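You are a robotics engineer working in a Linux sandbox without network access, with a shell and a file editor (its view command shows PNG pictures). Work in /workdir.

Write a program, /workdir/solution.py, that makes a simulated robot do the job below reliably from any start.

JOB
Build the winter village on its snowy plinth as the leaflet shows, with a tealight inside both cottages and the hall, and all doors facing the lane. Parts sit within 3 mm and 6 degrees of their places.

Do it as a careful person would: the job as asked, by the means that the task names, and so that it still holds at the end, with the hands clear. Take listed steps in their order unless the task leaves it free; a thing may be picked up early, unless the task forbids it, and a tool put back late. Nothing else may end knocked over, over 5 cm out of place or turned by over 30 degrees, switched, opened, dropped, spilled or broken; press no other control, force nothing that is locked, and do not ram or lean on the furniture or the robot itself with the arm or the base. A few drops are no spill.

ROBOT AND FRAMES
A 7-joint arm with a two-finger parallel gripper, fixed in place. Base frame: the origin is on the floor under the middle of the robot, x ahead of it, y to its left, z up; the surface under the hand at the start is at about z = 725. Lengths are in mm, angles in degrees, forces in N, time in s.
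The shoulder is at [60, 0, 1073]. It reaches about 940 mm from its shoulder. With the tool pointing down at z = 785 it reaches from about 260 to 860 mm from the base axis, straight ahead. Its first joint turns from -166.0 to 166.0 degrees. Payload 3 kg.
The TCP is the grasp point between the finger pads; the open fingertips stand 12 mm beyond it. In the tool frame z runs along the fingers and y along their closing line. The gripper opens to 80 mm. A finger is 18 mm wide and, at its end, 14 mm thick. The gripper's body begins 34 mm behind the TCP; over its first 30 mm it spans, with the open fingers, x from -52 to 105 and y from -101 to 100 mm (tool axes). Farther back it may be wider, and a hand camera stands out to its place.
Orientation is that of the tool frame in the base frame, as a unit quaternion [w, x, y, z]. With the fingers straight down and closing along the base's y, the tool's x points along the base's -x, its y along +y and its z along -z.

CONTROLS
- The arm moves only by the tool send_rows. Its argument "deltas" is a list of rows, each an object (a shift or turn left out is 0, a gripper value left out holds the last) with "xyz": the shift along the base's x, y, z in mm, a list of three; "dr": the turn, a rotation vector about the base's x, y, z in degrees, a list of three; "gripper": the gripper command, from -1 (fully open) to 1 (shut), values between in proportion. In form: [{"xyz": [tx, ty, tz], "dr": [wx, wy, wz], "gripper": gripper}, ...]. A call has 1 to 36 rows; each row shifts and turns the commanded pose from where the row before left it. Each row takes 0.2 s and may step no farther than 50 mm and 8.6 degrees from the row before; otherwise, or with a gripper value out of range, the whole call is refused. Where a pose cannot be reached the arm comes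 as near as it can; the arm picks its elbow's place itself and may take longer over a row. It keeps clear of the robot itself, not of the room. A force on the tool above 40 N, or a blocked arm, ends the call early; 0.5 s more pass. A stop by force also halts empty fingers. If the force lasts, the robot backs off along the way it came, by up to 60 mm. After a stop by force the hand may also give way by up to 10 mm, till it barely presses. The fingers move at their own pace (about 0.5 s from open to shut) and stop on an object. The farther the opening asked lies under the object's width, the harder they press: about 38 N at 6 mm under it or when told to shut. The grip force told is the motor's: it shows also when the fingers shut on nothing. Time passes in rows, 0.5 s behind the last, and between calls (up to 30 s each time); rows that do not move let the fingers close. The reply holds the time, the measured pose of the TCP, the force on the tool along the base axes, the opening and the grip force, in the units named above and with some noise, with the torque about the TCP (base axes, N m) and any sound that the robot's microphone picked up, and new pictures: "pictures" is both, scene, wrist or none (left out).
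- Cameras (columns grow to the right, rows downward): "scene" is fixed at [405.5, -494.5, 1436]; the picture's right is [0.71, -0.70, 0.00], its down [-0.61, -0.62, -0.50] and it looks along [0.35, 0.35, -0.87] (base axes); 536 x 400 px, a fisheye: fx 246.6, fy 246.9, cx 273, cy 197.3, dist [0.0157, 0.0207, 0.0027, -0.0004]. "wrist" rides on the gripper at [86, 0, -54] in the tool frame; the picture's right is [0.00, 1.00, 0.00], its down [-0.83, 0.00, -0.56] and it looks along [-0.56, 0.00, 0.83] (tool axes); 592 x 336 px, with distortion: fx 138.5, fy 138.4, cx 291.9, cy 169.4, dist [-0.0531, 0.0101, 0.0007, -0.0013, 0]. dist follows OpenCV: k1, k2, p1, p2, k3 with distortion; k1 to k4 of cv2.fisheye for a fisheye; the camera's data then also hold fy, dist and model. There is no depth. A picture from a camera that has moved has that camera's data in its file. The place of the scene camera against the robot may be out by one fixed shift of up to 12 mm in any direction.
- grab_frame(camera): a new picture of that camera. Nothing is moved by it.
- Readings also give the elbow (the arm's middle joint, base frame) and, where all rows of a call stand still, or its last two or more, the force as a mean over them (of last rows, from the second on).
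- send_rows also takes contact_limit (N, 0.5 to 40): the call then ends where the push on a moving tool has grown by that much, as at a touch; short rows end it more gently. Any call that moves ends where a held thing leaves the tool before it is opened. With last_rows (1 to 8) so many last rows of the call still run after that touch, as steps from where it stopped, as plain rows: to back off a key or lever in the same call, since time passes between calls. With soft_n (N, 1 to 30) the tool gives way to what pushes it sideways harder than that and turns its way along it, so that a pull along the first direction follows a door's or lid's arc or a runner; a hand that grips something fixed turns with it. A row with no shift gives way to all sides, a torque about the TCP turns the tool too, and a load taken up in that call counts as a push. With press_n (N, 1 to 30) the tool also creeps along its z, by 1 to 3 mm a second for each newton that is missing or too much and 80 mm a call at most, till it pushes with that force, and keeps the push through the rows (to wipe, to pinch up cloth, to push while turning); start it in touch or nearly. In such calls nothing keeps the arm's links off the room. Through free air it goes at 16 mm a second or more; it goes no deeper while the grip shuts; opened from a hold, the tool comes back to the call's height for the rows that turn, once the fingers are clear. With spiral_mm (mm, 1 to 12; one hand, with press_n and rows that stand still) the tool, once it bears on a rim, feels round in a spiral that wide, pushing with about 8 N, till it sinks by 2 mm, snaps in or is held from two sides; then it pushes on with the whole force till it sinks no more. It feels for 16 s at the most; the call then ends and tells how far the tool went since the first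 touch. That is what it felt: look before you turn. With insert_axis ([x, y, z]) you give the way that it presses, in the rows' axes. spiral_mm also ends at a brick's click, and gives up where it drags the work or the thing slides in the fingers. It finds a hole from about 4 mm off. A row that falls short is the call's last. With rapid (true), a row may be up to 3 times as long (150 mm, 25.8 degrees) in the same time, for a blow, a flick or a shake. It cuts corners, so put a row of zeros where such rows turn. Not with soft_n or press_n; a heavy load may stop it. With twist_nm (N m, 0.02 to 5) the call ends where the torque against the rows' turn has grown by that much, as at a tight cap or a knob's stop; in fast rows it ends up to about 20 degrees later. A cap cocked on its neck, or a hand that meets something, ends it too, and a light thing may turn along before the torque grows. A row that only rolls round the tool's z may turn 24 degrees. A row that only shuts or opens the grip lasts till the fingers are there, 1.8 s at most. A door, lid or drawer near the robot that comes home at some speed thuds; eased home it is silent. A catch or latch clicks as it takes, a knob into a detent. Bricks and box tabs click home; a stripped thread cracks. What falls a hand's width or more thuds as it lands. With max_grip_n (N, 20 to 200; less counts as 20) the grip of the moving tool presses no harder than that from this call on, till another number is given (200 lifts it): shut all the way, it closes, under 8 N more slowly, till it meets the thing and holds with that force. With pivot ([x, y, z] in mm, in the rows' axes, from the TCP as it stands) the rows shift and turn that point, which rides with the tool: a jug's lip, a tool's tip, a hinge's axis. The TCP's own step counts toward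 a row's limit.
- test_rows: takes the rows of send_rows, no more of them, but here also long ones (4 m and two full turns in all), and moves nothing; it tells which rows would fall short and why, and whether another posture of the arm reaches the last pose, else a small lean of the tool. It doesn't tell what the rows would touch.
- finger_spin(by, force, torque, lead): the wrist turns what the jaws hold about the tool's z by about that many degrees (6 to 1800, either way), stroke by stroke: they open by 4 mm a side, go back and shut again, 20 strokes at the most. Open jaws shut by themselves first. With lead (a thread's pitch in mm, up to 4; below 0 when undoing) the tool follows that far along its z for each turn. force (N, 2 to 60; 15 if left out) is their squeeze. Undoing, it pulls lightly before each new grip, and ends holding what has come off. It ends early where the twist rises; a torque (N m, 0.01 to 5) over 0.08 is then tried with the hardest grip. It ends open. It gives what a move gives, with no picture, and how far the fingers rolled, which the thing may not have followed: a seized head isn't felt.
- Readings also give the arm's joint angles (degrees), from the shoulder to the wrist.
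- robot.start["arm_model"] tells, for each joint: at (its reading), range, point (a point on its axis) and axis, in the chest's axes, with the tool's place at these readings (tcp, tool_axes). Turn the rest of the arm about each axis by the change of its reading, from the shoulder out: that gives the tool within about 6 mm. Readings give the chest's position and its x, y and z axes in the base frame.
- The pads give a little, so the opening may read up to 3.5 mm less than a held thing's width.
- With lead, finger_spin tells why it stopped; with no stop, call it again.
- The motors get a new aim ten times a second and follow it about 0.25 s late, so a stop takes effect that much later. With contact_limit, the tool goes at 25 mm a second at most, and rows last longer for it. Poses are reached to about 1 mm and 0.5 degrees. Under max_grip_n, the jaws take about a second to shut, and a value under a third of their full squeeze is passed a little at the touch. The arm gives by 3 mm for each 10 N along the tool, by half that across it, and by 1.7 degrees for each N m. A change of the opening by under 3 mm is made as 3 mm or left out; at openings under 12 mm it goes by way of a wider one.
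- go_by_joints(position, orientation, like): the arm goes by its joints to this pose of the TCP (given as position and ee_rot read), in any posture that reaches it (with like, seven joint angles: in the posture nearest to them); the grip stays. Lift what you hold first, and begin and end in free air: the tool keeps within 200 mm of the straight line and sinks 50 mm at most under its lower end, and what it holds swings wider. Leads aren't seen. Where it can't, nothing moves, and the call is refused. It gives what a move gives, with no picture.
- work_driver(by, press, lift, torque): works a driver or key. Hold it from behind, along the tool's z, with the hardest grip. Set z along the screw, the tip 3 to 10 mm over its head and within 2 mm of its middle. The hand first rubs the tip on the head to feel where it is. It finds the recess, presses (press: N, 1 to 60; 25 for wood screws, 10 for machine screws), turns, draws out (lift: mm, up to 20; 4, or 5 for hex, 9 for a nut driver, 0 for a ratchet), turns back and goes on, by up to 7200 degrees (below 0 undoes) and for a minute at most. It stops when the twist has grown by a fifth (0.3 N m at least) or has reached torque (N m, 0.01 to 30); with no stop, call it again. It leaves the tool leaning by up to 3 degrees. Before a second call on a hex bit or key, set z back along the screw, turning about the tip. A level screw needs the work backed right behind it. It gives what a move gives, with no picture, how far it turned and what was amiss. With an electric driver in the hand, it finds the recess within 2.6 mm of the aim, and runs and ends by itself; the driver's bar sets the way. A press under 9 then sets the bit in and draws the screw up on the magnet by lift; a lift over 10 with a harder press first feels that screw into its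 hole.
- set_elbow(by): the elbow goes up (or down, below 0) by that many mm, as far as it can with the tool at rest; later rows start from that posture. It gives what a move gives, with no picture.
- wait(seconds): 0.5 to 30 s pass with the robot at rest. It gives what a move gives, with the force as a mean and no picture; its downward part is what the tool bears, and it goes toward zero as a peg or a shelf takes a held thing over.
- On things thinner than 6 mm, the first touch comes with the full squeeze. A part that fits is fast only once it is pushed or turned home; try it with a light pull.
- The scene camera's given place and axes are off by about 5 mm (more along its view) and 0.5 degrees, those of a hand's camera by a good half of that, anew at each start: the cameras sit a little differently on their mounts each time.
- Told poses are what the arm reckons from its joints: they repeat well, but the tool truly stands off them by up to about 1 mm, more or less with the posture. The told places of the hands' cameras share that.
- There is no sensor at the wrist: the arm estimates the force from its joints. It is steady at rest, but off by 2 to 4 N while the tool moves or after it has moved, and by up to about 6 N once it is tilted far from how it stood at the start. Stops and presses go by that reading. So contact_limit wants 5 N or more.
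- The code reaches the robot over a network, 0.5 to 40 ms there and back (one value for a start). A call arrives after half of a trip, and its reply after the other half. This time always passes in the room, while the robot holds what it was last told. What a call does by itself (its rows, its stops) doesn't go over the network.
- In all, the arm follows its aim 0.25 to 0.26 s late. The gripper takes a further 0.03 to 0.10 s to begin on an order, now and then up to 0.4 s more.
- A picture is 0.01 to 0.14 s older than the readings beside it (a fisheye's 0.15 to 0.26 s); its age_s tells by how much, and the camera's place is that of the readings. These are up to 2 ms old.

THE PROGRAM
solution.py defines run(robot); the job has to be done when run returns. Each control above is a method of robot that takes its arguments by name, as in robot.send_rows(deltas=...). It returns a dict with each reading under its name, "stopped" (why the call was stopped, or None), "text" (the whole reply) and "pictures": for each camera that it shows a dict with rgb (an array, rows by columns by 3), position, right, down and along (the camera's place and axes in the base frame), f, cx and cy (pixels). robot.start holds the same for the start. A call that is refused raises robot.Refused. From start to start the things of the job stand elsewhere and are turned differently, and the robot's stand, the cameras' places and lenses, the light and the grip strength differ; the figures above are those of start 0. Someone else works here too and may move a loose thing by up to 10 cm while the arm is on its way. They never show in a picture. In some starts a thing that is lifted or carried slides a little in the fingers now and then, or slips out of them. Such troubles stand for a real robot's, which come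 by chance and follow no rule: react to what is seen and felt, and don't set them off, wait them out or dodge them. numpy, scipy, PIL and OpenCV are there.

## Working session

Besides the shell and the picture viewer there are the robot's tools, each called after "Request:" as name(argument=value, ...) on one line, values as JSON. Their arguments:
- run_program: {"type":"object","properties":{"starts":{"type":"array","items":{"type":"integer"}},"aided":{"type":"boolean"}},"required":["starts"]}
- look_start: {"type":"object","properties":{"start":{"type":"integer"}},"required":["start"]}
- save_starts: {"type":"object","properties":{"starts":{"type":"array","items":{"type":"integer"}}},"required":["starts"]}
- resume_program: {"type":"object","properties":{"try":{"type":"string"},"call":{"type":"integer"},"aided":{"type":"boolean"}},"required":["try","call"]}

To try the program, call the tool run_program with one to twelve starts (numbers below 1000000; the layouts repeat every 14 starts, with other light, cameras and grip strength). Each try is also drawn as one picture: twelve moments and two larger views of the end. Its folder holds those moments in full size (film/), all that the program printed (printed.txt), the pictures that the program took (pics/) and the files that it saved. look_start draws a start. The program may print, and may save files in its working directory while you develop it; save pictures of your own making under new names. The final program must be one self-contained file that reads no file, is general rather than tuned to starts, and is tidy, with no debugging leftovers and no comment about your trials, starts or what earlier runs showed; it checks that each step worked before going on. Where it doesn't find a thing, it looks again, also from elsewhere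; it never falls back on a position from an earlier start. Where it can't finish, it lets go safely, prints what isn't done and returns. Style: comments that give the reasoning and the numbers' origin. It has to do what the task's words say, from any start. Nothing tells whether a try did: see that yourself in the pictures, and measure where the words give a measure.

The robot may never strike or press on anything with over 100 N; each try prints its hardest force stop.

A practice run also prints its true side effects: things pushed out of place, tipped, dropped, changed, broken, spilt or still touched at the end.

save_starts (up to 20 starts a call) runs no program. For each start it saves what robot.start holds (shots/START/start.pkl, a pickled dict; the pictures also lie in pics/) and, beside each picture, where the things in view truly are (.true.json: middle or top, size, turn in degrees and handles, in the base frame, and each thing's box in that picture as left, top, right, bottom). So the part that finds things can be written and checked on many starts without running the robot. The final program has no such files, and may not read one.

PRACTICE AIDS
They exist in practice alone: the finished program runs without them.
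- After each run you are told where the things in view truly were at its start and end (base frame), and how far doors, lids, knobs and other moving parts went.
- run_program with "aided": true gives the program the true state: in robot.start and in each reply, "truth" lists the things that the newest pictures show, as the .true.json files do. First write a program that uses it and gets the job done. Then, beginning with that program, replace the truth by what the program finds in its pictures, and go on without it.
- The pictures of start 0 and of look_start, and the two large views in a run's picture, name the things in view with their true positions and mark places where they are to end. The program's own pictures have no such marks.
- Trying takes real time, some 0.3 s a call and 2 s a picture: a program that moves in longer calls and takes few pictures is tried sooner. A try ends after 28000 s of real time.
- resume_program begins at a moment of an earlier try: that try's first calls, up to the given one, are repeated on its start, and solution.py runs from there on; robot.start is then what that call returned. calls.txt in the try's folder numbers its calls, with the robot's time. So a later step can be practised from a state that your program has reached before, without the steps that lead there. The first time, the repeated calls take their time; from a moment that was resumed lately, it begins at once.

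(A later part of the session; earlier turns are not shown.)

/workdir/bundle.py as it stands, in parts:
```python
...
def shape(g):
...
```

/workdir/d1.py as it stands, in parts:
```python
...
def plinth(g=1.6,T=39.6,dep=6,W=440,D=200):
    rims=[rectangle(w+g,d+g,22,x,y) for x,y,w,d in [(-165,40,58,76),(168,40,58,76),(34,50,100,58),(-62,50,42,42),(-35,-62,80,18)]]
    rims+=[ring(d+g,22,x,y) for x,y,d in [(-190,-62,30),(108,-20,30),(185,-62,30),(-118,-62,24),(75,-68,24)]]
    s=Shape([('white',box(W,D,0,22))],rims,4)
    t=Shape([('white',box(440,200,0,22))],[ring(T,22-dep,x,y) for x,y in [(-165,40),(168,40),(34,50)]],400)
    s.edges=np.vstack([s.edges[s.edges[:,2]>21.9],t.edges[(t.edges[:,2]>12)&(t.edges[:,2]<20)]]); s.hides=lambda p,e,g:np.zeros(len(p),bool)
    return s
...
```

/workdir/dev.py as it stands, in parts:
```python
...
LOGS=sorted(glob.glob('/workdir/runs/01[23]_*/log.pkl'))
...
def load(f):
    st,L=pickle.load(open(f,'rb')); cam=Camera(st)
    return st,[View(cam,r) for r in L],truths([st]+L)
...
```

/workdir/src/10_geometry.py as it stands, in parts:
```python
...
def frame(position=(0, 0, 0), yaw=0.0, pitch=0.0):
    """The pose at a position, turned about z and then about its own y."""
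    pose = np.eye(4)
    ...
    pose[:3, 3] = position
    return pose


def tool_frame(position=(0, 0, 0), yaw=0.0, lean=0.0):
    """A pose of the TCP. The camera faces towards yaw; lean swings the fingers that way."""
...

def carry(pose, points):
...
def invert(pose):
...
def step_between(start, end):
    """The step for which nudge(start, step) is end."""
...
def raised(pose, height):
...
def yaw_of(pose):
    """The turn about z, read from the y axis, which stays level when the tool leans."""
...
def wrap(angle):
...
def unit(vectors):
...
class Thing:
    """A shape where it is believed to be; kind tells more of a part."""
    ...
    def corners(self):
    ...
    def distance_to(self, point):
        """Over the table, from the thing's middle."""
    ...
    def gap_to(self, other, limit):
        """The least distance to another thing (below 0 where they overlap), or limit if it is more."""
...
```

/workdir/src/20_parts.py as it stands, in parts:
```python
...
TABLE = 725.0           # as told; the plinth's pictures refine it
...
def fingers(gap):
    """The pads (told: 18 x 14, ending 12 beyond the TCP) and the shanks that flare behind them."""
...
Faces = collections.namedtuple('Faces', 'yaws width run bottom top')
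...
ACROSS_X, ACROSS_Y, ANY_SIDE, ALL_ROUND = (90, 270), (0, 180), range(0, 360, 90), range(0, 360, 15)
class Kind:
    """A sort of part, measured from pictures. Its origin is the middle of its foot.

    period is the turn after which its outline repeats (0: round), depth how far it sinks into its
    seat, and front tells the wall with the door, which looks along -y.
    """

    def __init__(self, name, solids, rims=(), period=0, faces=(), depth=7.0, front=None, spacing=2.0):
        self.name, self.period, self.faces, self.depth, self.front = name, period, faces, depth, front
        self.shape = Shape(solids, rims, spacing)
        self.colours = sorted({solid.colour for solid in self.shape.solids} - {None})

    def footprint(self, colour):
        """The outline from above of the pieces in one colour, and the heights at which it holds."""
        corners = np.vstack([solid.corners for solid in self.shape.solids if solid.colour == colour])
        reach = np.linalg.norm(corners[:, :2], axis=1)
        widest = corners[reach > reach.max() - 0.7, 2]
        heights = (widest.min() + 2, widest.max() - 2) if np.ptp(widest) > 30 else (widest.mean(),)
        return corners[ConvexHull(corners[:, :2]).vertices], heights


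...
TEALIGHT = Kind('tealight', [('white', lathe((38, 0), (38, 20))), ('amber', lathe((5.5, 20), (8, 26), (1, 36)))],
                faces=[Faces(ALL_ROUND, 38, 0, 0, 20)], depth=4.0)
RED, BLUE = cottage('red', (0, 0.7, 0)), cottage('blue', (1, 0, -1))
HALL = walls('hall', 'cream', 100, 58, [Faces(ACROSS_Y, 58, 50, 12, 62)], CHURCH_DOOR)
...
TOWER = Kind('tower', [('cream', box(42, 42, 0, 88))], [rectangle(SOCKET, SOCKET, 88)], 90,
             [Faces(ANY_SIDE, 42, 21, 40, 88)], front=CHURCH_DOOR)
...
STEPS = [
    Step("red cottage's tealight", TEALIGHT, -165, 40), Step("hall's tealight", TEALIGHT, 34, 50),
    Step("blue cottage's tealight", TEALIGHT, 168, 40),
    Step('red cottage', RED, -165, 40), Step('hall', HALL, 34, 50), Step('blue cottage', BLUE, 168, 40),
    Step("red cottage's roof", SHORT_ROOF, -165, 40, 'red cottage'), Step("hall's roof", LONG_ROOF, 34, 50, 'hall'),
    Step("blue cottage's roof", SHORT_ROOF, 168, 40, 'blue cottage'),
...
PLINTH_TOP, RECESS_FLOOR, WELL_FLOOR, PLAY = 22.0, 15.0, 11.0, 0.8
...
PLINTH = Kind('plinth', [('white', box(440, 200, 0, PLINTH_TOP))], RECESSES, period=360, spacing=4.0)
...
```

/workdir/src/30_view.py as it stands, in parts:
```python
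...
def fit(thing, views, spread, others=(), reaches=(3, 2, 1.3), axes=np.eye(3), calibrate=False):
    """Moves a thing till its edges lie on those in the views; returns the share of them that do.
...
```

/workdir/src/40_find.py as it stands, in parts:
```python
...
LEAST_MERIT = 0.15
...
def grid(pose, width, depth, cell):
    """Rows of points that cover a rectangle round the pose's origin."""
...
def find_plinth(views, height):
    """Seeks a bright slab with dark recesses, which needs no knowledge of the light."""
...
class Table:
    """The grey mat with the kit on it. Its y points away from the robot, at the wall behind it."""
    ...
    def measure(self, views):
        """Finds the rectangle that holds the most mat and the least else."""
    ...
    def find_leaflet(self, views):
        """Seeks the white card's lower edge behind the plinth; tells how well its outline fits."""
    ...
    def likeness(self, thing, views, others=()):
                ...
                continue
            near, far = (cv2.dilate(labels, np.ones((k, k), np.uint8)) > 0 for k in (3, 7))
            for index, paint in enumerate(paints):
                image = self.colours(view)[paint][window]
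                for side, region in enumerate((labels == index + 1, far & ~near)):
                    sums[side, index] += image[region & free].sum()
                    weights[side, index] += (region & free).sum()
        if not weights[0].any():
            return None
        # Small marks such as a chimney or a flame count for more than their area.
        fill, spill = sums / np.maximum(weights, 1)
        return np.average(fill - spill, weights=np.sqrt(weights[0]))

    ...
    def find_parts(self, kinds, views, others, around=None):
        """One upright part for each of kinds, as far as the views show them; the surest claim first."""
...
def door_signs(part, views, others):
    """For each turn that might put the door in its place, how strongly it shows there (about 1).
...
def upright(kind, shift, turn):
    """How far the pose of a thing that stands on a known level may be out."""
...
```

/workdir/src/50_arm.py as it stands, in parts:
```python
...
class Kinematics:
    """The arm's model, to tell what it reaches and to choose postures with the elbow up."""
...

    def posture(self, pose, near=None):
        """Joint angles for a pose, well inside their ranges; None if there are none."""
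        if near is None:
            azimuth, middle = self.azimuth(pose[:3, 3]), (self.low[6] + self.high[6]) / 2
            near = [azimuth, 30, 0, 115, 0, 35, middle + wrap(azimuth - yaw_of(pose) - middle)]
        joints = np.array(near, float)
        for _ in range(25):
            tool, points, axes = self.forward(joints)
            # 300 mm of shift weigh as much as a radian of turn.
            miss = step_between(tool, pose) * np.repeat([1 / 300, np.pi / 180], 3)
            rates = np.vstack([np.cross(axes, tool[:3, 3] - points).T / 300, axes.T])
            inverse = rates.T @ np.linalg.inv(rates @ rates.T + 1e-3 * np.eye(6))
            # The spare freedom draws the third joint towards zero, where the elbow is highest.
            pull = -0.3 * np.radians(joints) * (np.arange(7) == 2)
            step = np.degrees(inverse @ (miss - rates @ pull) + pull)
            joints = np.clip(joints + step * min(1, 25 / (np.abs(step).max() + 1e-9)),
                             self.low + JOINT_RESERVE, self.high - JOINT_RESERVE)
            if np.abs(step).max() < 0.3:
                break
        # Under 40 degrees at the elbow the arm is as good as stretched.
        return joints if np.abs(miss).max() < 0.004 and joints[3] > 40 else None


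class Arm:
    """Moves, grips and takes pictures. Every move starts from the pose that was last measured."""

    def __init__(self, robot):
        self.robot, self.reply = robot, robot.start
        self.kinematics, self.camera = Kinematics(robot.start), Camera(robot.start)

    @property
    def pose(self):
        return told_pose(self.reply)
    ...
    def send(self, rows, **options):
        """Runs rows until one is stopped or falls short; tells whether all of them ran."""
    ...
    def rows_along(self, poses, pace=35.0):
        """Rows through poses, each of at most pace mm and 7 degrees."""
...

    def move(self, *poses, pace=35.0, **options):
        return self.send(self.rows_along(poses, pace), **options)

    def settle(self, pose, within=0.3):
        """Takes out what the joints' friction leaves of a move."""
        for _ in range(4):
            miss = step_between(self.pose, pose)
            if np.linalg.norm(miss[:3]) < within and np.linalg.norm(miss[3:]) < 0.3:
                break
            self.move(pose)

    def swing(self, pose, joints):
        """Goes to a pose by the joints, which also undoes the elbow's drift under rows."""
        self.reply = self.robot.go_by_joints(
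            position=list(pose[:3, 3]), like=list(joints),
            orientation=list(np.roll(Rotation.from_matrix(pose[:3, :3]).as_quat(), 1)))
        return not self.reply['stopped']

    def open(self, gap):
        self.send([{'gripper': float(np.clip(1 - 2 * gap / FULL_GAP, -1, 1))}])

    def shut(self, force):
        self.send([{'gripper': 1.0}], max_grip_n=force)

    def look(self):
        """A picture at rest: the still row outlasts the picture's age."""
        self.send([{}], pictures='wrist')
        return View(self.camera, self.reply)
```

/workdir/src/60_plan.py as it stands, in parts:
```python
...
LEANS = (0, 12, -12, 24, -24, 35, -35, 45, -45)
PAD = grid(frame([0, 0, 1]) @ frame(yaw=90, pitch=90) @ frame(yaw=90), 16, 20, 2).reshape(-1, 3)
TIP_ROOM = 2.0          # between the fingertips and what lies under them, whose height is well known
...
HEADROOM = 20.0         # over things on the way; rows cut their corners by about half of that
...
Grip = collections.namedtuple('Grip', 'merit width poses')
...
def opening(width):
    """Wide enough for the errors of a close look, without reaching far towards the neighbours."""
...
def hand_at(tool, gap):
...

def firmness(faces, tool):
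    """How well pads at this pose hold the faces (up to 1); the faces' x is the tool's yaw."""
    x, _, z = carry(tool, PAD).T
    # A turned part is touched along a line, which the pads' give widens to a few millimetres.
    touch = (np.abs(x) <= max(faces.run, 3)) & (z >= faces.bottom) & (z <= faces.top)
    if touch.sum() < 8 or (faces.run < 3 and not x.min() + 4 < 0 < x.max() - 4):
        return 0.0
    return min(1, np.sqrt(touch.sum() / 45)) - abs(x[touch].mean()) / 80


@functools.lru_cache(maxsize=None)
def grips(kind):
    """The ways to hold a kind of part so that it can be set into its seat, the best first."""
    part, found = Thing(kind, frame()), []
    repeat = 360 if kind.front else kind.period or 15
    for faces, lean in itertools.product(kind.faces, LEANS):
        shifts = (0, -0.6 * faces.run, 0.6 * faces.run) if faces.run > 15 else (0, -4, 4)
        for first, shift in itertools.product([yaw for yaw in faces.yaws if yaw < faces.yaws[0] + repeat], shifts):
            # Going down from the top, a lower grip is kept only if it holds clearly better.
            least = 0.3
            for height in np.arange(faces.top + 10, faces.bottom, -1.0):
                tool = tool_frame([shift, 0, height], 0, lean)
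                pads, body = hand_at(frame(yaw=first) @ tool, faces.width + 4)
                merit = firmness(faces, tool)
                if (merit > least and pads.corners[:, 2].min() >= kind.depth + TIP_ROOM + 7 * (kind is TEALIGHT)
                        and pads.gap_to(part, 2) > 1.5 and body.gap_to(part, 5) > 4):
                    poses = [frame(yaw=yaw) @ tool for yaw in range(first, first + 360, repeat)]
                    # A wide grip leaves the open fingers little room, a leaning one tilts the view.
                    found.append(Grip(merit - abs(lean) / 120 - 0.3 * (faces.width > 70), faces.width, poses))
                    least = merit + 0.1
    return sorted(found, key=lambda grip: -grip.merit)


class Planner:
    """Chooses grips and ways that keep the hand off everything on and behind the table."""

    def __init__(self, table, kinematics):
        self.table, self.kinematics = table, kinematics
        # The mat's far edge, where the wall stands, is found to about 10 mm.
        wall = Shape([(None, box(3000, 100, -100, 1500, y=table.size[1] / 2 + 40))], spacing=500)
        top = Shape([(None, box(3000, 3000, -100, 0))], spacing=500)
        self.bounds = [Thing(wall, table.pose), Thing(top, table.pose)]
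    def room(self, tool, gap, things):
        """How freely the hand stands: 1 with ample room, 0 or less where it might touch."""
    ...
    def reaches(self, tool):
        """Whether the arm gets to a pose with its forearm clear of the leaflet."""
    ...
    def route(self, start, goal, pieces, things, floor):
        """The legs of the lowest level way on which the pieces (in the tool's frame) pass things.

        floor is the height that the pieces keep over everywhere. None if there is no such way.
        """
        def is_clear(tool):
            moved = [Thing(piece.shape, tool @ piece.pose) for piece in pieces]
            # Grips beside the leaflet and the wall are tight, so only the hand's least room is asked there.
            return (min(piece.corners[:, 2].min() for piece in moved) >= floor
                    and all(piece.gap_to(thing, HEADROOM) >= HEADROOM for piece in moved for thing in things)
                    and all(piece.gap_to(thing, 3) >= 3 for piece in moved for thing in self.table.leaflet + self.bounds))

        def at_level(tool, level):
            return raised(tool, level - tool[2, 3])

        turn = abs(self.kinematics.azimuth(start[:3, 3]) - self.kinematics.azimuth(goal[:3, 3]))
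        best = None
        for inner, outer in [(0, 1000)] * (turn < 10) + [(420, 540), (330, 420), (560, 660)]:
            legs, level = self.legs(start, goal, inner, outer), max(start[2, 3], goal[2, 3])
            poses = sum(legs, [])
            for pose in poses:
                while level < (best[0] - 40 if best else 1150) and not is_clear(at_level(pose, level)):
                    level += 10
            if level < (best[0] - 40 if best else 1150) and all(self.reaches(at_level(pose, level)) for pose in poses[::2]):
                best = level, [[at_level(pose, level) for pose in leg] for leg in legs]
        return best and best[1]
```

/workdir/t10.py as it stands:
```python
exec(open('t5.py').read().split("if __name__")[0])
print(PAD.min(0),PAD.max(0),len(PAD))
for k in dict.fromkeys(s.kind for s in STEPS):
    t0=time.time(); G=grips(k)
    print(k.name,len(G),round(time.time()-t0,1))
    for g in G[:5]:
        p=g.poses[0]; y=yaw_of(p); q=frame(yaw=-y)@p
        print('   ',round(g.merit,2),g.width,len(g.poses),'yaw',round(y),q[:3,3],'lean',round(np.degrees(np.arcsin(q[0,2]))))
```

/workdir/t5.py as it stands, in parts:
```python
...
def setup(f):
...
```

```bash
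cd /workdir && python - <<'E'
p='src/60_plan.py'; s=open(p).read()
a=s.index("def firmness("); b=s.index("class Planner:")
s=s[:a]+'''def firmness(faces, tool):
    """How well pads at this pose hold the faces (up to 1); x runs along the faces."""
    x, _, z = carry(tool, PAD).T
    # A turned part is touched along a line, which the pads' give widens to a few millimetres.
    touch = (np.abs(x) <= max(faces.run, 3)) & (z >= faces.bottom) & (z <= faces.top)
    if touch.sum() < 30:
        return 0.0
    return np.sqrt(touch.mean()) - abs(x[touch].mean()) / 80 - abs(x[touch].mean() - tool[0, 3]) / 60


@functools.lru_cache(maxsize=None)
def grips(kind):
    """The ways to hold a kind of part so that it can be set into its seat, the best first."""
    part, found = Thing(kind, frame()), []
    repeat = 360 if kind.front else kind.period or 15
    for faces, lean in itertools.product(kind.faces, LEANS):
        shifts = (0, -0.6 * faces.run, 0.6 * faces.run) if faces.run > 15 else (0, -4, 4)
        for first, shift in itertools.product([yaw for yaw in faces.yaws if yaw < faces.yaws[0] + repeat], shifts):
            options = []
            for height in np.arange(faces.top + 10, faces.bottom, -1.0):
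                tool = tool_frame([shift, 0, height], 0, lean)
                pads, body = hand_at(frame(yaw=first) @ tool, faces.width + 4)
                merit = firmness(faces, tool)
                # A lower grip has less room round it, so it is kept only if it holds better.
                if (merit > (options[-1][0] + 0.01 if options else 0.25) and body.gap_to(part, 5) > 4
                        and pads.gap_to(part, 2) > 1.5 and pads.corners[:, 2].min() > kind.depth + TIP_ROOM - 0.01):
                    options.append((merit, tool))
            for merit, tool in options[::-4]:
                poses = [frame(yaw=yaw) @ tool for yaw in range(first, first + 360, repeat)]
                # A wide grip leaves the open fingers little room, and a leaning hand strains the wrist.
                found.append(Grip(merit - abs(lean) / 120 - 0.3 * (faces.width > 70), faces.width, poses))
    return sorted(found, key=lambda grip: -grip.merit)


'''+s[b:]
s=s.replace("PAD = grid(frame([0, 0, 1]) @ frame(yaw=90, pitch=90) @ frame(yaw=90), 16, 20, 2).reshape(-1, 3)",
"PAD = np.array([[x, 0, z] for x in np.arange(-8.5, 9) for z in np.arange(-9.5, 12)])    # a point per mm^2")
open(p,'w').write(s)
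p='src/20_parts.py'; s=open(p).read()
s=s.replace("faces=[Faces(ALL_ROUND, 38, 0, 0, 20)], depth=4.0)","faces=[Faces(ALL_ROUND, 38, 0, 0, 20)], depth=11.0)")
s=s.replace("depth how far it sinks into its\n    seat,","depth how far its foot ends under\n    the top that it is set into,")
open(p,'w').write(s)

p='src/50_arm.py'; s=open(p).read()
s=s.replace('''class Arm:
''','''class Setback(Exception):
    """An attempt went wrong; the message tells how."""


class Arm:
''')
a=s.index("    def move(self"); b=s.index("    def open(self")
s=s[:a]+'''    def move(self, *poses, pace=35.0, **options):
        """Goes through poses in free air."""
        if not self.send(self.rows_along(poses, pace), **options):
            raise Setback(self.reply['stopped'] or 'a pose is out of reach')

    def settle(self, pose, within=0.3):
        """Goes to a pose nearby and takes out what the joints' friction leaves of the move."""
        for _ in range(4):
            miss = step_between(self.pose, pose)
            if np.linalg.norm(miss[:3]) < within and np.linalg.norm(miss[3:]) < 0.3:
                break
            self.move(pose, pace=10)

    def swing(self, pose):
        """Goes to a pose by the joints, with the elbow up; tells whether there is such a way."""
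        joints = self.kinematics.posture(pose)
        if joints is None:
            return False
        try:
            self.reply = self.robot.go_by_joints(
                position=list(pose[:3, 3]), like=list(joints),
                orientation=list(np.roll(Rotation.from_matrix(pose[:3, :3]).as_quat(), 1)))
        except self.robot.Refused:
            return False
        if self.reply['stopped']:
            raise Setback(self.reply['stopped'])
        return True

    def follow(self, legs, goal):
        """Rises to a route's level, goes along its three legs and sinks to goal."""
        # Each pose that stands twice is a still row, in which the lagging arm rounds the corner.
        self.move(*[legs[0][0]] * 2, *legs[0], *legs[1])
        # Rows let the elbow drift sideways till joints run out. On the ring it is raised with little sway.
        if abs(self.joints[2]) > 15 and np.linalg.norm(self.pose[:2, 3] - self.kinematics.shoulder[:2]) < 670:
            self.swing(legs[1][-1])
        self.move(*legs[2], legs[2][-1], goal)

'''+s[b:]
s=s.replace('''    def shut(self, force):
        self.send([{'gripper': 1.0}], max_grip_n=force)
''','''    def shut(self):
        self.send([{'gripper': 1.0}])
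''')
open(p,'w').write(s)
E
cat > src/70_job.py <<'E'


# ------------------------------------------------------------------------------------- the job

TRIES = 5
TOUCH = 6.0             # N; the force reading wanders by up to 4 while the tool moves
SEATED = 2.0            # a part that stops higher than this over its seat stands on the rim
DOOR_SHOWS = 0.45       # about halfway between a plain wall's sign and a front's
OVERHEAD = 325.0        # the TCP's height over the table from which it clears the leaflet


class Builder:
    """Keeps track of where everything is and takes the leaflet's steps one by one."""

    def __init__(self, robot):
        self.arm = Arm(robot)
        self.table = self.plinth = self.planner = None
        self.loose, self.built = [], {}
        self.held = self.hold = None        # the part in the hand, and its pose in the tool's frame
        self.sightings = {}                 # for each loose part, the views taken since it last moved

    @property
    def things(self):
        return [self.plinth, *self.table.leaflet, *self.built.values(), *self.loose]

    @property
    def level(self):
        return self.plinth.pose[2, 3]

    # Looking

    def sweep(self):
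        """Pictures of all that the arm reaches: one pass near the robot, one farther out."""
        arm, views = self.arm, []
        arm.move(raised(arm.pose, TABLE + OVERHEAD - arm.pose[2, 3]))
        stops = [(azimuth, 450, -80) for azimuth in range(85, -66, -30)]
        stops += [(azimuth, 600, 90) for azimuth in range(-45, 96, 28)]
        for azimuth, radius, twist in stops:
            place = carry(frame(arm.kinematics.shoulder, azimuth), [radius, 0, 0])
            if arm.swing(tool_frame([*place[:2], TABLE + OVERHEAD], azimuth + twist)):
                views.append(arm.look())
        return views

    def survey(self):
        views = self.sweep()
        self.plinth = Thing(PLINTH, find_plinth(views, TABLE))
        if fit(self.plinth, views, [8, 8, 1, 0.01, 0.01, 3], reaches=(5, 4, 3, 2, 1.3, 1.3), calibrate=True) < 0.5:
            raise Setback('the plinth is not to be seen')
        self.table = Table(self.plinth, views, self.arm.kinematics.shoulder)
        self.table.measure(views)
        if self.table.find_leaflet(views) < 0.2:
            raise Setback('the leaflet is not to be seen')
        self.planner = Planner(self.table, self.arm.kinematics)
        # Only close views from several sides and leans tell the camera's place from the plinth's.
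        for side, yaw, lean in ((-1, 0, 0), (-1, 90, -25), (0, 0, -35), (1, -90, -25), (1, 180, 0), (0, 90, 20)):
            spot = carry(self.plinth.pose, [110 * side, 0, 160])
            views += self.look_from([tool_frame(spot, yaw_of(self.table.pose) + 90 + yaw, lean)])
        fit(self.plinth, views, [2, 2, 2, 0.01, 0.01, 1], reaches=(3, 2, 1.3, 1.3, 1.3), calibrate=True)
        self.table.pose[2, 3] = self.level
        self.planner = Planner(self.table, self.arm.kinematics)
        self.take_stock([step.kind for step in STEPS], views)

    def take_stock(self, kinds, views, around=None):
        """Seeks loose parts in views; returns the kinds that are still missing."""
        kinds = list(kinds)
        for part in self.table.find_parts(kinds, views, self.things, around):
            kinds.remove(part.kind)
            self.loose.append(part)
            self.sightings[part] = list(views)
        return kinds

    def look_from(self, poses):
        """A list with the view from the first of poses that the hand gets to; empty if there is none."""
        for pose in poses:
            if self.planner.room(pose, self.arm.gap, self.things) > 0.9 and self.travel(pose):
                return [self.arm.look()]
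        return []

    def seek(self, kinds, around, views):
        """Finds parts that have left their place: in views, then from above it, then all over the table."""
        kinds = self.take_stock(kinds, views, around)
        for twist in (-60, 60, 180) if kinds else ():
            yaw = self.arm.kinematics.azimuth(around) + twist
            views = views + self.look_from(
                tool_frame([*(around + pull * unit(self.arm.kinematics.shoulder - around))[:2], self.level + 200], yaw)
                for pull in (0, 80, 160, 240))
        kinds = kinds and self.take_stock(kinds, views, around)
        if kinds:
            self.take_stock(kinds, views + self.sweep())

    def check_loose(self, view):
        """Tells whether the loose parts near a view are where they were; if not, finds them anew."""
        gone = []
        for part in self.loose:
            self.sightings[part].append(view)
            if part.distance_to(view.tool[:3, 3]) < 220:
                trial, others = Thing(part.kind, part.pose), [thing for thing in self.things if thing is not part]
                merit = self.table.merit(trial, [view], others)
                if merit is not None and merit < LEAST_MERIT:
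                    gone.append(part)
                elif merit is not None and trial.distance_to(part.middle) > 3:
                    part.pose = trial.pose
        self.loose = [part for part in self.loose if part not in gone]
        for part in gone:
            self.seek([part.kind], part.middle, [view])
        return not gone

    def find_door(self, part):
        """Turns the part's pose so that its door looks along its -y, looking at walls as needed."""
        turns = set(range(0, 360, part.kind.period))
        for _ in range(len(turns) + 1):
            signs = door_signs(part, self.sightings[part], self.things)
            doors = [turn for turn in signs if signs[turn] > DOOR_SHOWS]
            unseen = sorted(turns - set(signs))
            if len(doors) == 1:
                break
            views = self.look_from(
                frame(part.pose[:3, 3], yaw_of(part.pose) + turn + aside)
                @ tool_frame([0, part.shape.low[1] - back, part.shape.high[2] + 50], 90, lean)
                for aside in (0, 35, -35) for back, lean in ((50, 0), (0, 0), (-40, 25)) for turn in doors or unseen)
            if not views:
                # Where only one wall cannot be looked at, the door has to be there.
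                doors = doors or unseen
                break
            if not self.check_loose(views[0]):
                return False
        if len(doors) != 1:
            raise Setback('its door is not to be seen')
        part.pose = part.pose @ frame(yaw=doors[0])
        return True

    def register(self, view, others):
        """The correction that takes the built things to where a view has them, as the arm stands now."""
        seen = Thing(PLINTH, self.plinth.pose)
        others = [thing for thing in others if thing is not self.plinth]
        if fit(seen, [view], [2, 2, 0.8, 0.1, 0.1, 0.4], others, reaches=(4, 2.5, 1.5, 1.3)) < 0.4:
            raise Setback('the plinth is not where it was')
        return seen.pose @ invert(self.plinth.pose)

    # Moving

    def travel(self, goal):
        """Takes the hand and what it holds to goal; tells whether there is a way."""
        pieces = hand_at(frame(), self.arm.gap) + ([Thing(self.held.kind, self.hold)] if self.held else [])
        # Loose parts may have been moved, so the way leads over the tallest of them wherever it is.
        tallest = max([part.shape.high[2] for part in self.loose], default=0 if self.built else TOWER.shape.high[2])
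        legs = self.planner.route(self.arm.pose, goal, pieces, [self.plinth, *self.built.values()],
                                  self.level + tallest + HEADROOM)
        if legs:
            self.arm.follow(legs, goal)
        return bool(legs)

    def hover(self, tool, part):
        """The pose straight over tool in which the fingertips stand clear above a part."""
        return raised(tool, part.corners[:, 2].max() + HEADROOM - Thing(fingers(0), tool).corners[:, 2].min())

    def choose(self, step, failed):
        """The loose part that is easiest to take for a step, with the plan for it."""
        for _ in range(TRIES):
            parts = [part for part in self.loose if part.kind is step.kind]
            if not parts:
                if self.take_stock([step.kind], self.sweep()):
                    raise Setback('it is not to be seen')
            elif not step.kind.front or self.find_door(parts[0]):
                plans = [(self.planner.plan(part, self.seat(step), self.things, failed), part) for part in parts]
                plans = [entry for entry in plans if entry[0]]
                if not plans:
                    raise Setback('the hand has no room or reach to take it')
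                return max(plans, key=lambda entry: entry[0].merit)
        raise Setback('it does not stay in one place')

    def pick(self, part, plan):
        """Takes a part. Tells False, with the hand over it, if a close look finds things moved."""
        arm, planned = self.arm, part.pose
        if not self.travel(self.hover(part.pose @ plan.grip, part)):
            raise Setback('there is no way to it')
        arm.open(opening(plan.width))
        above = arm.look()
        if not self.check_loose(above):
            return False
        fit(part, [above], upright(part.kind, 3, 3), self.things)
        tool, others = part.pose @ plan.grip, [thing for thing in self.things if thing is not part]
        if part.distance_to(carry(planned, part.shape.middle)) > 10 or self.planner.room(tool, arm.gap, others) <= 0:
            return False
        arm.settle(self.hover(tool, part), within=0.5)
        arm.move(tool, contact_limit=TOUCH)
        beside = arm.look()
        # The two heights together tell the part's distance from its offset.
        if fit(part, [above, beside], [2, 2, 0.7, 0.01, 0.01, 2 if part.kind.period else 0.01], others) < 0.3:
            raise Setback('it is not between the fingers')
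        arm.settle(part.pose @ plan.grip)
        arm.shut()
        if not -5 < arm.gap - plan.width < 2:
            raise Setback(f'the fingers stop at {arm.gap:.0f} mm, not at {plan.width}')
        # The pads have centred the part between them and turned it to lie along them.
        self.loose.remove(part)
        self.held, self.hold = part, invert(plan.grip)
        self.hold[[0, 2], 3] = (invert(arm.pose) @ part.pose)[[0, 2], 3]
        return True

    def seat(self, step):
        if step.on:
            support = self.built[step.on]
            return raised(support.pose, support.shape.high[2] - step.kind.depth)
        return self.plinth.pose @ frame([step.x, step.y, PLINTH_TOP - step.kind.depth])

    def check_hold(self, view):
        """Follows the part if it has slid in the fingers."""
        self.held.pose = view.tool @ self.hold

    def place(self, step, plan):
        arm, part, seat = self.arm, self.held, self.seat(step)
        # Walls have to come down over their tealight's flame.
        inside = [thing.corners[:, 2].max() - seat[2, 3] for thing in self.built.values()
                  if thing.kind is TEALIGHT and thing.distance_to(seat[:3, 3]) < 5]
        if not self.travel(raised(seat @ plan.turn @ invert(self.hold), max([part.kind.depth, *inside]) + 10)):
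            raise Setback('there is no way to its seat')
        for height in (part.kind.depth + 3, None):
            view = arm.look()
            self.check_hold(view)
            tool = self.register(view, self.things + [part]) @ seat @ plan.turn @ invert(self.hold)
            arm.settle(raised(tool, arm.pose[2, 3] - tool[2, 3]), within=0.25)
            if height:
                arm.move(raised(tool, height), contact_limit=TOUCH)
        arm.send(arm.rows_along([raised(tool, -1.5)], pace=2.5), contact_limit=TOUCH)
        if arm.pose[2, 3] - tool[2, 3] > SEATED:
            arm.send([{}] * 3, press_n=10, spiral_mm=3, insert_axis=[0, 0, -1])
        if arm.pose[2, 3] - tool[2, 3] > SEATED:
            raise Setback('it does not go into its seat')
        arm.open(opening(plan.width))
        self.held = None
        part.pose = seat @ plan.turn
        arm.move(self.hover(arm.pose, part))
        view = arm.look()
        shift = self.register(view, self.things + [part])
        part.pose = shift @ part.pose
        fit(part, [view], upright(part.kind, 1, 1), self.things)
        part.pose = invert(shift) @ part.pose
        self.built[step.name] = part

    def take(self, step):
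        for _ in range(TRIES):
            plan, part = self.choose(step, [])
            if self.pick(part, plan):
                return self.place(step, plan)
        raise Setback('it does not stay in one place')

    def build(self):
        self.survey()
        for step in STEPS:
            self.take(step)


def run(robot):
    Builder(robot).build()
E
python t10.py; cat > t11.py <<'E'
import sys
exec(open('t5.py').read().split("if __name__")[0])
for f in LOGS[int(sys.argv[1])::2]:
    V,T,pl,tb=setup(f); st,_=pickle.load(open(f,'rb'))
    F=tb.find_parts([s.kind for s in STEPS],V,[pl,*tb.leaflet])
    for t in F:
        if t.kind.front:
            t.pose=[o for o in T if o.kind is t.kind][0].pose
    pickle.dump([(t.kind.name,t.pose) for t in F],open(f'v/parts{f[23:25]}.pkl','wb')); print(f[14:25],len(F))
E
(python t11.py 0 & python t11.py 1; wait)
```

```text
[-8.5  0.  -9.5] [ 8.5  0.  11.5] 396
tealight 9 0.3
    0.33 38 24 yaw 0 [ 0.  0. 25.] lean 0
    0.26 38 24 yaw 0 [ 4.  0. 25.] lean 0
    0.26 38 24 yaw 0 [-4.  0. 25.] lean 0
    0.18 38 24 yaw 0 [ 0.  0. 27.] lean 12
    0.18 38 24 yaw 0 [ 0.  0. 27.] lean -12
red cottage 476 1.0
    1.0 58 1 yaw 90 [ 0.  0. 52.] lean 0
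    1.0 58 1 yaw -90 [ 0.  0. 52.] lean 0
    0.9 58 1 yaw 90 [ 0.  0. 56.] lean 0
    0.9 58 1 yaw -90 [ 0.  0. 56.] lean 0
    0.89 58 1 yaw 90 [ 0.  0. 52.] lean 12
hall 202 0.6
    1.0 58 1 yaw 0 [ 0.  0. 52.] lean 0
    1.0 58 1 yaw 180 [ 0.  0. 52.] lean 0
    0.9 58 1 yaw 0 [ 0.  0. 56.] lean 0
    0.9 58 1 yaw 180 [ 0.  0. 56.] lean 0
    0.89 58 1 yaw 0 [ 0.  0. 52.] lean 12
blue cottage 476 1.2
    1.0 58 1 yaw 90 [ 0.  0. 52.] lean 0
    1.0 58 1 yaw -90 [ 0.  0. 52.] lean 0
    0.9 58 1 yaw 90 [ 0.  0. 56.] lean 0
    0.9 58 1 yaw -90 [ 0.  0. 56.] lean 0
    0.89 58 1 yaw 90 [ 0.  0. 52.] lean 12
short roof 242 0.6
    0.94 16 2 yaw 90 [ 0.  0. 49.] lean 0
    0.85 16 2 yaw 90 [ 0.  0. 53.] lean 0
    0.83 16 2 yaw 90 [ 0.  0. 49.] lean 12
    0.83 16 2 yaw 90 [ 0.  0. 49.] lean -12
    0.79 16 2 yaw 90 [-4.  0. 49.] lean 0
long roof 242 0.7
    0.94 16 2 yaw 0 [ 0.  0. 51.] lean 0
    0.85 16 2 yaw 0 [ 0.  0. 55.] lean 0
    0.83 16 2 yaw 0 [ 0.  0. 51.] lean 12
    0.83 16 2 yaw 0 [ 0.  0. 51.] lean -12
    0.79 16 2 yaw 0 [-4.  0. 51.] lean 0
tower 552 1.3
    1.0 42 1 yaw 0 [ 0.  0. 78.] lean 0
    1.0 42 1 yaw 90 [ 0.  0. 78.] lean 0
    1.0 42 1 yaw 180 [ 0.  0. 78.] lean 0
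    1.0 42 1 yaw -90 [ 0.  0. 78.] lean 0
    0.9 42 1 yaw 0 [ 0.  0. 82.] lean 0
belfry 138 0.3
    1.0 38 4 yaw 0 [ 0.  0. 29.] lean 0
    0.9 38 4 yaw 0 [ 0.  0. 33.] lean 0
    0.89 38 4 yaw 0 [ 0.  0. 29.] lean 12
    0.89 38 4 yaw 0 [ 0.  0. 29.] lean -12
    0.83 38 4 yaw 0 [-11.4   0.   29. ] lean 0
spire 6 0.2
    0.02 41 4 yaw 0 [-12.   0.  24.] lean 35
    0.02 41 4 yaw 0 [12.  0. 24.] lean -35
    0.01 41 4 yaw 0 [ 0.  0. 24.] lean -45
    0.01 41 4 yaw 0 [ 0.  0. 24.] lean 45
    -0.09 41 4 yaw 0 [-12.   0.  24.] lean 45
fence 113 0.2
    0.28 75 2 yaw 90 [ 0.  0. 23.] lean 0
    0.22 75 2 yaw 90 [ 0.  0. 27.] lean 0
    0.21 75 2 yaw 90 [-4.  0. 23.] lean 0
    0.21 75 2 yaw 90 [ 4.  0. 23.] lean 0
    0.18 75 2 yaw 90 [ 0.  0. 23.] lean 12
lamp 54 0.2
    0.43 17 24 yaw 0 [ 0.  0. 67.] lean 0
    0.36 17 24 yaw 0 [-4.  0. 67.] lean 0
    0.36 17 24 yaw 0 [ 4.  0. 67.] lean 0
    0.35 17 24 yaw 0 [ 0.  0. 71.] lean 0
    0.33 17 24 yaw 0 [ 0.  0. 67.] lean 12
fir 29 0.1
    0.35 20 24 yaw 0 [ 0.  0. 62.] lean 0
    0.28 20 24 yaw 0 [-4.  0. 62.] lean 0
    0.28 20 24 yaw 0 [ 4.  0. 62.] lean 0
    0.25 20 24 yaw 0 [ 0.  0. 62.] lean 12
    0.25 20 24 yaw 0 [ 0.  0. 62.] lean -12
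012_start15 18
012_start17 18
012_start19 18
012_start21 18
012_start23 18
012_start25 18
013_start27 18
012_start14 18
012_start16 18
012_start18 18
012_start20 18
012_start22 18
012_start24 18
013_start26 18
```

```bash
cd /workdir && cat > t12.py <<'E'
import sys
exec(open('t5.py').read().split("if __name__")[0])
KINDS={s.kind.name:s.kind for s in STEPS}
def lean(p): return round(np.degrees(np.arcsin((frame(yaw=-yaw_of(p))@p)[0,2])))
for f in LOGS[int(sys.argv[1])::2]:
    V,T,pl,tb=setup(f); st,_=pickle.load(open(f,'rb')); K=Kinematics(st); P=Planner(tb,K)
    b=Builder.__new__(Builder); b.plinth,b.table,b.planner,b.built=pl,tb,P,{}
    b.loose=[Thing(KINDS[n],p) for n,p in pickle.load(open(f'v/parts{f[23:25]}.pkl','rb'))]
    at=tool_frame([500,0,1000],0); s=''; t0=time.time(); tr=0
    for step in STEPS:
        plans=[(P.plan(p,b.seat(step),b.things),p) for p in b.loose if p.kind is step.kind]
        ok=[e for e in plans if e[0]]
        if not ok:
            part=plans[0][1]; s+=f' {step.kind.name[:3]}:NONE(r{part.distance_to(K.shoulder):.0f})'; b.loose.remove(part); part.pose=b.seat(step); b.built[step.name]=part; continue
        plan,part=max(ok,key=lambda e:e[0].merit)
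        t1=time.time()
        h=b.hover(part.pose@plan.grip,part); fl=lambda:725+max([p.shape.high[2] for p in b.loose],default=0)+20
        r1=P.route(at,h,hand_at(frame(),60),[pl,*b.built.values()],fl())
        b.loose.remove(part); g=raised(b.seat(step)@plan.turn@plan.grip,42 if step.kind in(RED,BLUE,HALL) else 17)
        r2=P.route(part.pose@plan.grip,g,hand_at(frame(),plan.width)+[Thing(part.kind,invert(plan.grip))],[pl,*b.built.values()],fl())
        tr+=time.time()-t1
        part.pose=b.seat(step)@plan.turn; b.built[step.name]=part; at=b.hover(part.pose@plan.grip,part)
        lack=grips(step.kind)[0].merit-plan.merit
        s+=f' {step.kind.name[:3]}'+(f':{lack:.1f}' if lack>.15 else '')+(f'/L{lean(plan.grip)}' if lean(plan.grip) else '')+('/W' if plan.width==76 else '')+('' if r1 else '/R1!')+(f'' if r2 else '/R2!')+(f'/z{r2[0][0][2,3]-725-plan.grip[2,3]:.0f}' if r2 and r2[0][0][2,3]-725-plan.grip[2,3]>150 else '')
    print(f[14:25],round(time.time()-t0),round(tr),s,flush=True)
E
(python t12.py 0 > o0.txt 2>&1 & python t12.py 1 > o1.txt 2>&1; wait); cat o0.txt o1.txt
```

```text
Traceback (most recent call last):
  File "/workdir/t12.py", line 18, in <module>
    r1=P.route(at,h,hand_at(frame(),60),[pl,*b.built.values()],fl())
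  File "<string>", line 1119, in route
TypeError: can't multiply sequence by non-int of type 'numpy.bool'
Traceback (most recent call last):
  File "/workdir/t12.py", line 18, in <module>
    r1=P.route(at,h,hand_at(frame(),60),[pl,*b.built.values()],fl())
  File "<string>", line 1119, in route
TypeError: can't multiply sequence by non-int of type 'numpy.bool'
```

```bash
cd /workdir && sed -i 's/for inner, outer in \[(0, 1000)\] \* (turn < 10) + /for inner, outer in ([(0, 1000)] if turn < 10 else []) + /' src/60_plan.py && (python t12.py 0 > o0.txt 2>&1 & python t12.py 1 > o1.txt 2>&1; wait); cat o0.txt o1.txt
```

```text
012_start14 31 3  tea tea/R1! tea:0.2 red hal/R1! blu sho/R1! lon/z157 sho:0.4/L24 tow/z152 bel/z153 spi/L-35/z165 fen:NONE(r681) lam/z152 lam:0.2/L24 fir fir:0.2/L12 fir
012_start16 23 5  tea tea:0.3/L24 tea:0.7/L24 red hal:0.4/L35 blu:0.5/L12 sho lon:0.4/L-35 sho:0.7/L-45/R2! tow:0.2/L-12 bel:0.2/L12 spi/L-35/z165 fen:0.2/L12 lam lam fir fir:0.2/L12 fir
012_start18 9 4  tea tea tea:0.2/L12 red hal blu:0.3/W sho lon/z157 sho tow:0.3/L-24 bel/z153 spi/L-35/z165 fen lam lam/z152 fir fir/L12 fir
012_start20 14 3  tea tea tea:0.3/L24 red hal blu sho/R1! lon/z157 sho tow/z152 bel:0.2/L12/z153 spi/L-35/z165 fen/z152 lam lam/L12 fir fir/L12 fir
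012_start22 17 4  tea tea tea red hal/R2! blu:0.6/L-24/W sho lon:0.2/z157 sho tow/z152 bel spi/L-35/z165 fen:NONE(r872) lam lam fir fir/L12/z152 fir:0.4/L24/z152
012_start24 8 3  tea tea tea red hal:0.7/L24 blu:0.3 sho lon/z157 sho tow bel:0.2/L12/z153 spi:NONE(r863) fen:0.4/L-12/z222 lam/z152 lam/z152 fir fir/L12 fir
013_start26 22 4  tea tea tea:0.2/L12 red hal blu:0.2 sho lon sho tow/z152 bel/z153 spi/L-35/z165 fen:0.3/z192 lam lam/z152 fir/R1!/z152 fir:0.2/L12/z152 fir:0.3/L24/z152
012_start15 16 3  tea tea tea red hal blu sho lon/z158 sho tow:0.3 bel/z154 spi/L-35/z166 fen/L12 lam lam fir fir/L12 fir
012_start17 30 4  tea tea:0.2/L12 tea:0.2/L12 red:0.6/L35/W/R1! hal:NONE(r337) blu:0.2/L-12 sho/R1! lon:0.3/L24 sho:0.3/L-24/z157 tow bel spi/L-35/z165 fen:0.5/L-45 lam lam fir fir:0.2/L12 fir:0.3/L24
012_start19 30 3  tea tea tea red hal blu:0.3/L24 sho lon/z156 sho tow bel/z152 spi/L-35/z164 fen lam/z151 lam/z151 fir fir:0.3/L24 fir:0.3/L35
012_start21 17 3  tea tea tea red:1.5/L35/W hal:0.3/L-24 blu sho lon/z157 sho:0.2/L-12 tow bel/z153 spi/L-35/z165 fen/z222 lam/z152 lam fir fir/L12 fir/z152
012_start23 15 5  tea tea/R2! tea red hal blu:0.2/L-12 sho lon/z157 sho tow bel:0.2/L-12/z153 spi/L-35/z165 fen:0.3/L-12/z152 lam lam/L12/z152 fir/R1! fir:0.4/L12/z152 fir/L12/z152
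012_start25 8 4  tea tea tea:0.3/L12 red:0.2 hal blu:0.3 sho/R1! lon sho/z157 tow bel/z153 spi/L-35/z165 fen lam lam fir fir:0.2/L12 fir
013_start27 10 3  tea tea tea red/R1! hal blu:0.6/L-12/W sho lon/z157 sho:0.2/L12 tow bel/z153 spi/L-35/z165 fen:NONE(r843) lam/z152 lam/z152 fir fir/L12 fir
```

```bash
cd /workdir && cat > t13.py <<'E'
import sys
src=open('t12.py').read()
src=src.replace("for f in LOGS[int(sys.argv[1])::2]:","""def why(P,start,goal,pieces,floor):
    K=P.kinematics
    d=lambda p:f'r{np.linalg.norm(p[:2,3]-K.shoulder[:2]):.0f} az{K.azimuth(p[:3,3]):.0f} tw{P.twist(p):.0f} z{p[2,3]:.0f} L{lean(p)}'
    print('   from',d(start),'to',d(goal))
    for io in [(420,540),(330,420),(560,660)]:
        poses=sum(P.legs(start,goal,*io),[]); lv=max(start[2,3],goal[2,3],floor+60)
        poses=[raised(p,lv-p[2,3]) for p in poses]
        bad=[d(p) for p in poses if K.posture(p) is None]; fa=[d(p) for p in poses if K.posture(p) is not None and not P.reaches(p)]
        g=[min(Thing(c.shape,p@c.pose).gap_to(t,20) for p in poses for c in pieces) for t in P.table.leaflet+P.bounds]
        print('     ',io,'ik',len(bad),bad[:1],'forearm',len(fa),np.round(g))
for f in LOGS[int(sys.argv[1])::2]:""")
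src=src.replace("        b.loose.remove(part); g=","        if not r1: why(P,at,h,hand_at(frame(),60),fl())\n        b.loose.remove(part); g=")
src=src.replace("        tr+=time","        if not r2: why(P,part.pose@plan.grip,g,hand_at(frame(),plan.width),fl())\n        tr+=time").replace(",s,flush=True",",flush=True")
exec(src)
E
(python t13.py 0 > o0.txt 2>&1 & python t13.py 1 > o1.txt 2>&1; wait); cat o0.txt o1.txt
```

```text
   from r582 az61 tw-122 z804 L0 to r665 az55 tw-25 z793 L0
      (420, 540) ik 0 [] forearm 0 [20 20 20]
      (330, 420) ik 0 [] forearm 0 [20 20 20]
      (560, 660) ik 0 [] forearm 0 [20 20 20]
   from r582 az61 tw-62 z834 L0 to r406 az74 tw17 z819 L0
      (420, 540) ik 0 [] forearm 0 [20 20 20]
      (330, 420) ik 0 [] forearm 0 [20 20 20]
      (560, 660) ik 0 [] forearm 0 [20 20 20]
   from r577 az28 tw-29 z834 L0 to r549 az2 tw-6 z816 L0
      (420, 540) ik 0 [] forearm 0 [20 20 20]
      (330, 420) ik 1 ['r472 az2 tw-6 z893 L0'] forearm 0 [20 20 20]
      (560, 660) ik 0 [] forearm 0 [20 20 20]
012_start14 33 4
   from r820 az-50 tw129 z781 L-45 to r280 az14 tw38 z868 L-45
      (420, 540) ik 10 ['r624 az-50 tw129 z893 L-45'] forearm 0 [20 20 20]
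      (330, 420) ik 16 ['r620 az-50 tw129 z893 L-45'] forearm 0 [20 20 20]
      (560, 660) ik 0 [] forearm 0 [20 20 20]
012_start16 26 9
012_start18 8 3
   from r576 az21 tw-27 z834 L0 to r652 az12 tw-18 z816 L0
      (420, 540) ik 0 [] forearm 0 [20 20 20]
      (330, 420) ik 1 ['r472 az21 tw-27 z893 L0'] forearm 0 [20 20 20]
      (560, 660) ik 0 [] forearm 0 [20 20 20]
012_start20 14 4
   from r472 az77 tw24 z781 L0 to r508 az32 tw63 z838 L0
      (420, 540) ik 0 [] forearm 0 [20 20 20]
      (330, 420) ik 0 [] forearm 0 [20 20 20]
      (560, 660) ik 0 [] forearm 0 [20 20 20]
012_start22 16 4
012_start24 8 3
   from r341 az6 tw8 z848 L0 to r446 az-46 tw1 z832 L0
      (420, 540) ik 1 ['r341 az6 tw8 z880 L0'] forearm 0 [20 20 20]
      (330, 420) ik 3 ['r341 az6 tw8 z880 L0'] forearm 0 [20 20 20]
      (560, 660) ik 1 ['r341 az6 tw8 z880 L0'] forearm 0 [20 20 20]
013_start26 23 5
012_start15 15 3
   from r299 az1 tw131 z806 L12 to r861 az-47 tw-19 z822 L35
      (420, 540) ik 0 [] forearm 0 [20 20 20]
      (330, 420) ik 2 ['r420 az-47 tw-19 z893 L35'] forearm 0 [20 20 20]
      (560, 660) ik 0 [] forearm 0 [20 20 20]
   from r299 az1 tw-49 z836 L-12 to r762 az-62 tw16 z816 L0
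      (420, 540) ik 1 ['r431 az-4 tw-43 z893 L-11'] forearm 0 [20 20 20]
      (330, 420) ik 0 [] forearm 0 [20 20 20]
      (560, 660) ik 0 [] forearm 0 [20 20 20]
012_start17 36 8
012_start19 30 4
012_start21 18 3
   from r581 az11 tw-26 z750 L0 to r443 az-6 tw79 z778 L0
      (420, 540) ik 0 [] forearm 0 [20 20 20]
      (330, 420) ik 0 [] forearm 0 [20 20 20]
      (560, 660) ik 0 [] forearm 0 [20 20 20]
   from r332 az-15 tw43 z850 L12 to r533 az-55 tw-5 z832 L0
      (420, 540) ik 1 ['r332 az-15 tw43 z880 L12'] forearm 0 [20 20 20]
      (330, 420) ik 4 ['r332 az-15 tw43 z880 L12'] forearm 0 [20 20 20]
      (560, 660) ik 1 ['r332 az-15 tw43 z880 L12'] forearm 0 [20 20 20]
012_start23 16 6
   from r452 az58 tw119 z834 L0 to r558 az-1 tw-6 z816 L0
      (420, 540) ik 1 ['r470 az46 tw94 z893 L0'] forearm 0 [20 20 20]
      (330, 420) ik 0 [] forearm 0 [20 20 20]
      (560, 660) ik 0 [] forearm 0 [20 20 20]
012_start25 9 5
   from r577 az16 tw59 z804 L0 to r655 az-8 tw25 z819 L0
      (420, 540) ik 0 [] forearm 0 [20 20 20]
      (330, 420) ik 0 [] forearm 0 [20 20 20]
      (560, 660) ik 0 [] forearm 0 [20 20 20]
013_start27 12 3
```

```bash
cd /workdir && python - <<'E'
p='src/50_arm.py'; s=open(p).read()
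s=s.replace('''            rates = np.vstack([np.cross(axes''','''            if np.abs(miss).max() < 0.002 and abs(step[2]) < 0.5:
                # Under 40 degrees at the elbow the arm is as good as stretched.
                return joints if joints[3] > 40 else None
            rates = np.vstack([np.cross(axes''')
s=s.replace("        joints = np.array(near, float)\n        for _ in range(25):","        step = np.ones(7)\n        for _ in range(30):")
a=s.index("            if np.abs(step).max() < 0.3:"); b=s.index("class Setback")
s=s[:a]+"        return None\n\n\n"+s[b:]
s=s.replace('''    def posture(self, pose, near=None):''','''    def posture(self, pose):''').replace('''        if near is None:
            azimuth, middle = self.azimuth(pose[:3, 3]), (self.low[6] + self.high[6]) / 2
            near = [azimuth, 30, 0, 115, 0, 35, middle + wrap(azimuth - yaw_of(pose) - middle)]
''','''        azimuth, middle = self.azimuth(pose[:3, 3]), (self.low[6] + self.high[6]) / 2
        joints = np.array([azimuth, 30, 0, 115, 0, 35, middle + wrap(azimuth - yaw_of(pose) - middle)])
''')
open(p,'w').write(s)
E
sed -n 28,52p src/50_arm.py; (python t13.py 0 > o0.txt 2>&1 & python t13.py 1 > o1.txt 2>&1; wait); cat o0.txt o1.txt
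```

```text
        return moved @ self.tool, np.array(points), np.array(axes)

    def azimuth(self, point):
        return np.degrees(np.arctan2(*(point[1::-1] - self.shoulder[1::-1])))

    def posture(self, pose):
        """Joint angles for a pose, well inside their ranges; None if there are none."""
        azimuth, middle = self.azimuth(pose[:3, 3]), (self.low[6] + self.high[6]) / 2
        joints = np.array([azimuth, 30, 0, 115, 0, 35, middle + wrap(azimuth - yaw_of(pose) - middle)])
        step = np.ones(7)
        for _ in range(30):
            tool, points, axes = self.forward(joints)
            # 300 mm of shift weigh as much as a radian of turn.
            miss = step_between(tool, pose) * np.repeat([1 / 300, np.pi / 180], 3)
            if np.abs(miss).max() < 0.002 and abs(step[2]) < 0.5:
                # Under 40 degrees at the elbow the arm is as good as stretched.
                return joints if joints[3] > 40 else None
            rates = np.vstack([np.cross(axes, tool[:3, 3] - points).T / 300, axes.T])
            inverse = rates.T @ np.linalg.inv(rates @ rates.T + 1e-3 * np.eye(6))
            # The spare freedom draws the third joint towards zero, where the elbow is highest.
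            pull = -0.3 * np.radians(joints) * (np.arange(7) == 2)
            step = np.degrees(inverse @ (miss - rates @ pull) + pull)
            joints = np.clip(joints + step * min(1, 25 / (np.abs(step).max() + 1e-9)),
                             self.low + JOINT_RESERVE, self.high - JOINT_RESERVE)
        return None
012_start14 34 3
   from r286 az-13 tw-114 z891 L-35 to r820 az-50 tw129 z819 L-45
      (420, 540) ik 6 ['r533 az-48 tw114 z893 L-44'] forearm 0 [20 20 20]
      (330, 420) ik 10 ['r415 az-48 tw114 z893 L-44'] forearm 0 [20 20 20]
      (560, 660) ik 1 ['r654 az-48 tw114 z893 L-44'] forearm 0 [20 20 20]
   from r820 az-50 tw129 z781 L-45 to r280 az14 tw38 z868 L-45
      (420, 540) ik 11 ['r624 az-50 tw129 z893 L-45'] forearm 0 [20 20 20]
      (330, 420) ik 16 ['r620 az-50 tw129 z893 L-45'] forearm 0 [20 20 20]
      (560, 660) ik 3 ['r651 az-44 tw120 z893 L-45'] forearm 0 [20 20 20]
012_start16 28 9
012_start18 6 3
012_start20 12 2
012_start22 15 3
012_start24 6 3
   from r341 az6 tw8 z848 L0 to r446 az-46 tw1 z832 L0
      (420, 540) ik 1 ['r341 az6 tw8 z880 L0'] forearm 0 [20 20 20]
      (330, 420) ik 3 ['r341 az6 tw8 z880 L0'] forearm 0 [20 20 20]
      (560, 660) ik 1 ['r341 az6 tw8 z880 L0'] forearm 0 [20 20 20]
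013_start26 20 4
012_start15 16 3
   from r299 az1 tw146 z806 L12 to r861 az-47 tw-19 z822 L35
      (420, 540) ik 0 [] forearm 0 [20 20 20]
      (330, 420) ik 2 ['r420 az-47 tw-19 z893 L35'] forearm 0 [20 20 20]
      (560, 660) ik 2 ['r660 az-47 tw-19 z893 L35'] forearm 0 [20 20 20]
   from r299 az1 tw-49 z836 L-12 to r762 az-62 tw16 z816 L0
      (420, 540) ik 0 [] forearm 0 [20 20 20]
      (330, 420) ik 0 [] forearm 0 [20 20 20]
      (560, 660) ik 0 [] forearm 0 [20 20 20]
012_start17 34 6
012_start19 31 3
   from r596 az17 tw59 z804 L0 to r872 az3 tw-15 z822 L35
      (420, 540) ik 0 [] forearm 0 [20 20 20]
      (330, 420) ik 1 ['r448 az3 tw-15 z893 L35'] forearm 0 [20 20 20]
      (560, 660) ik 0 [] forearm 0 [20 20 20]
012_start21 17 4
   from r332 az-15 tw43 z850 L12 to r533 az-55 tw-5 z832 L0
      (420, 540) ik 1 ['r332 az-15 tw43 z880 L12'] forearm 0 [20 20 20]
      (330, 420) ik 4 ['r332 az-15 tw43 z880 L12'] forearm 0 [20 20 20]
      (560, 660) ik 1 ['r332 az-15 tw43 z880 L12'] forearm 0 [20 20 20]
012_start23 13 5
012_start25 7 3
013_start27 10 2
```

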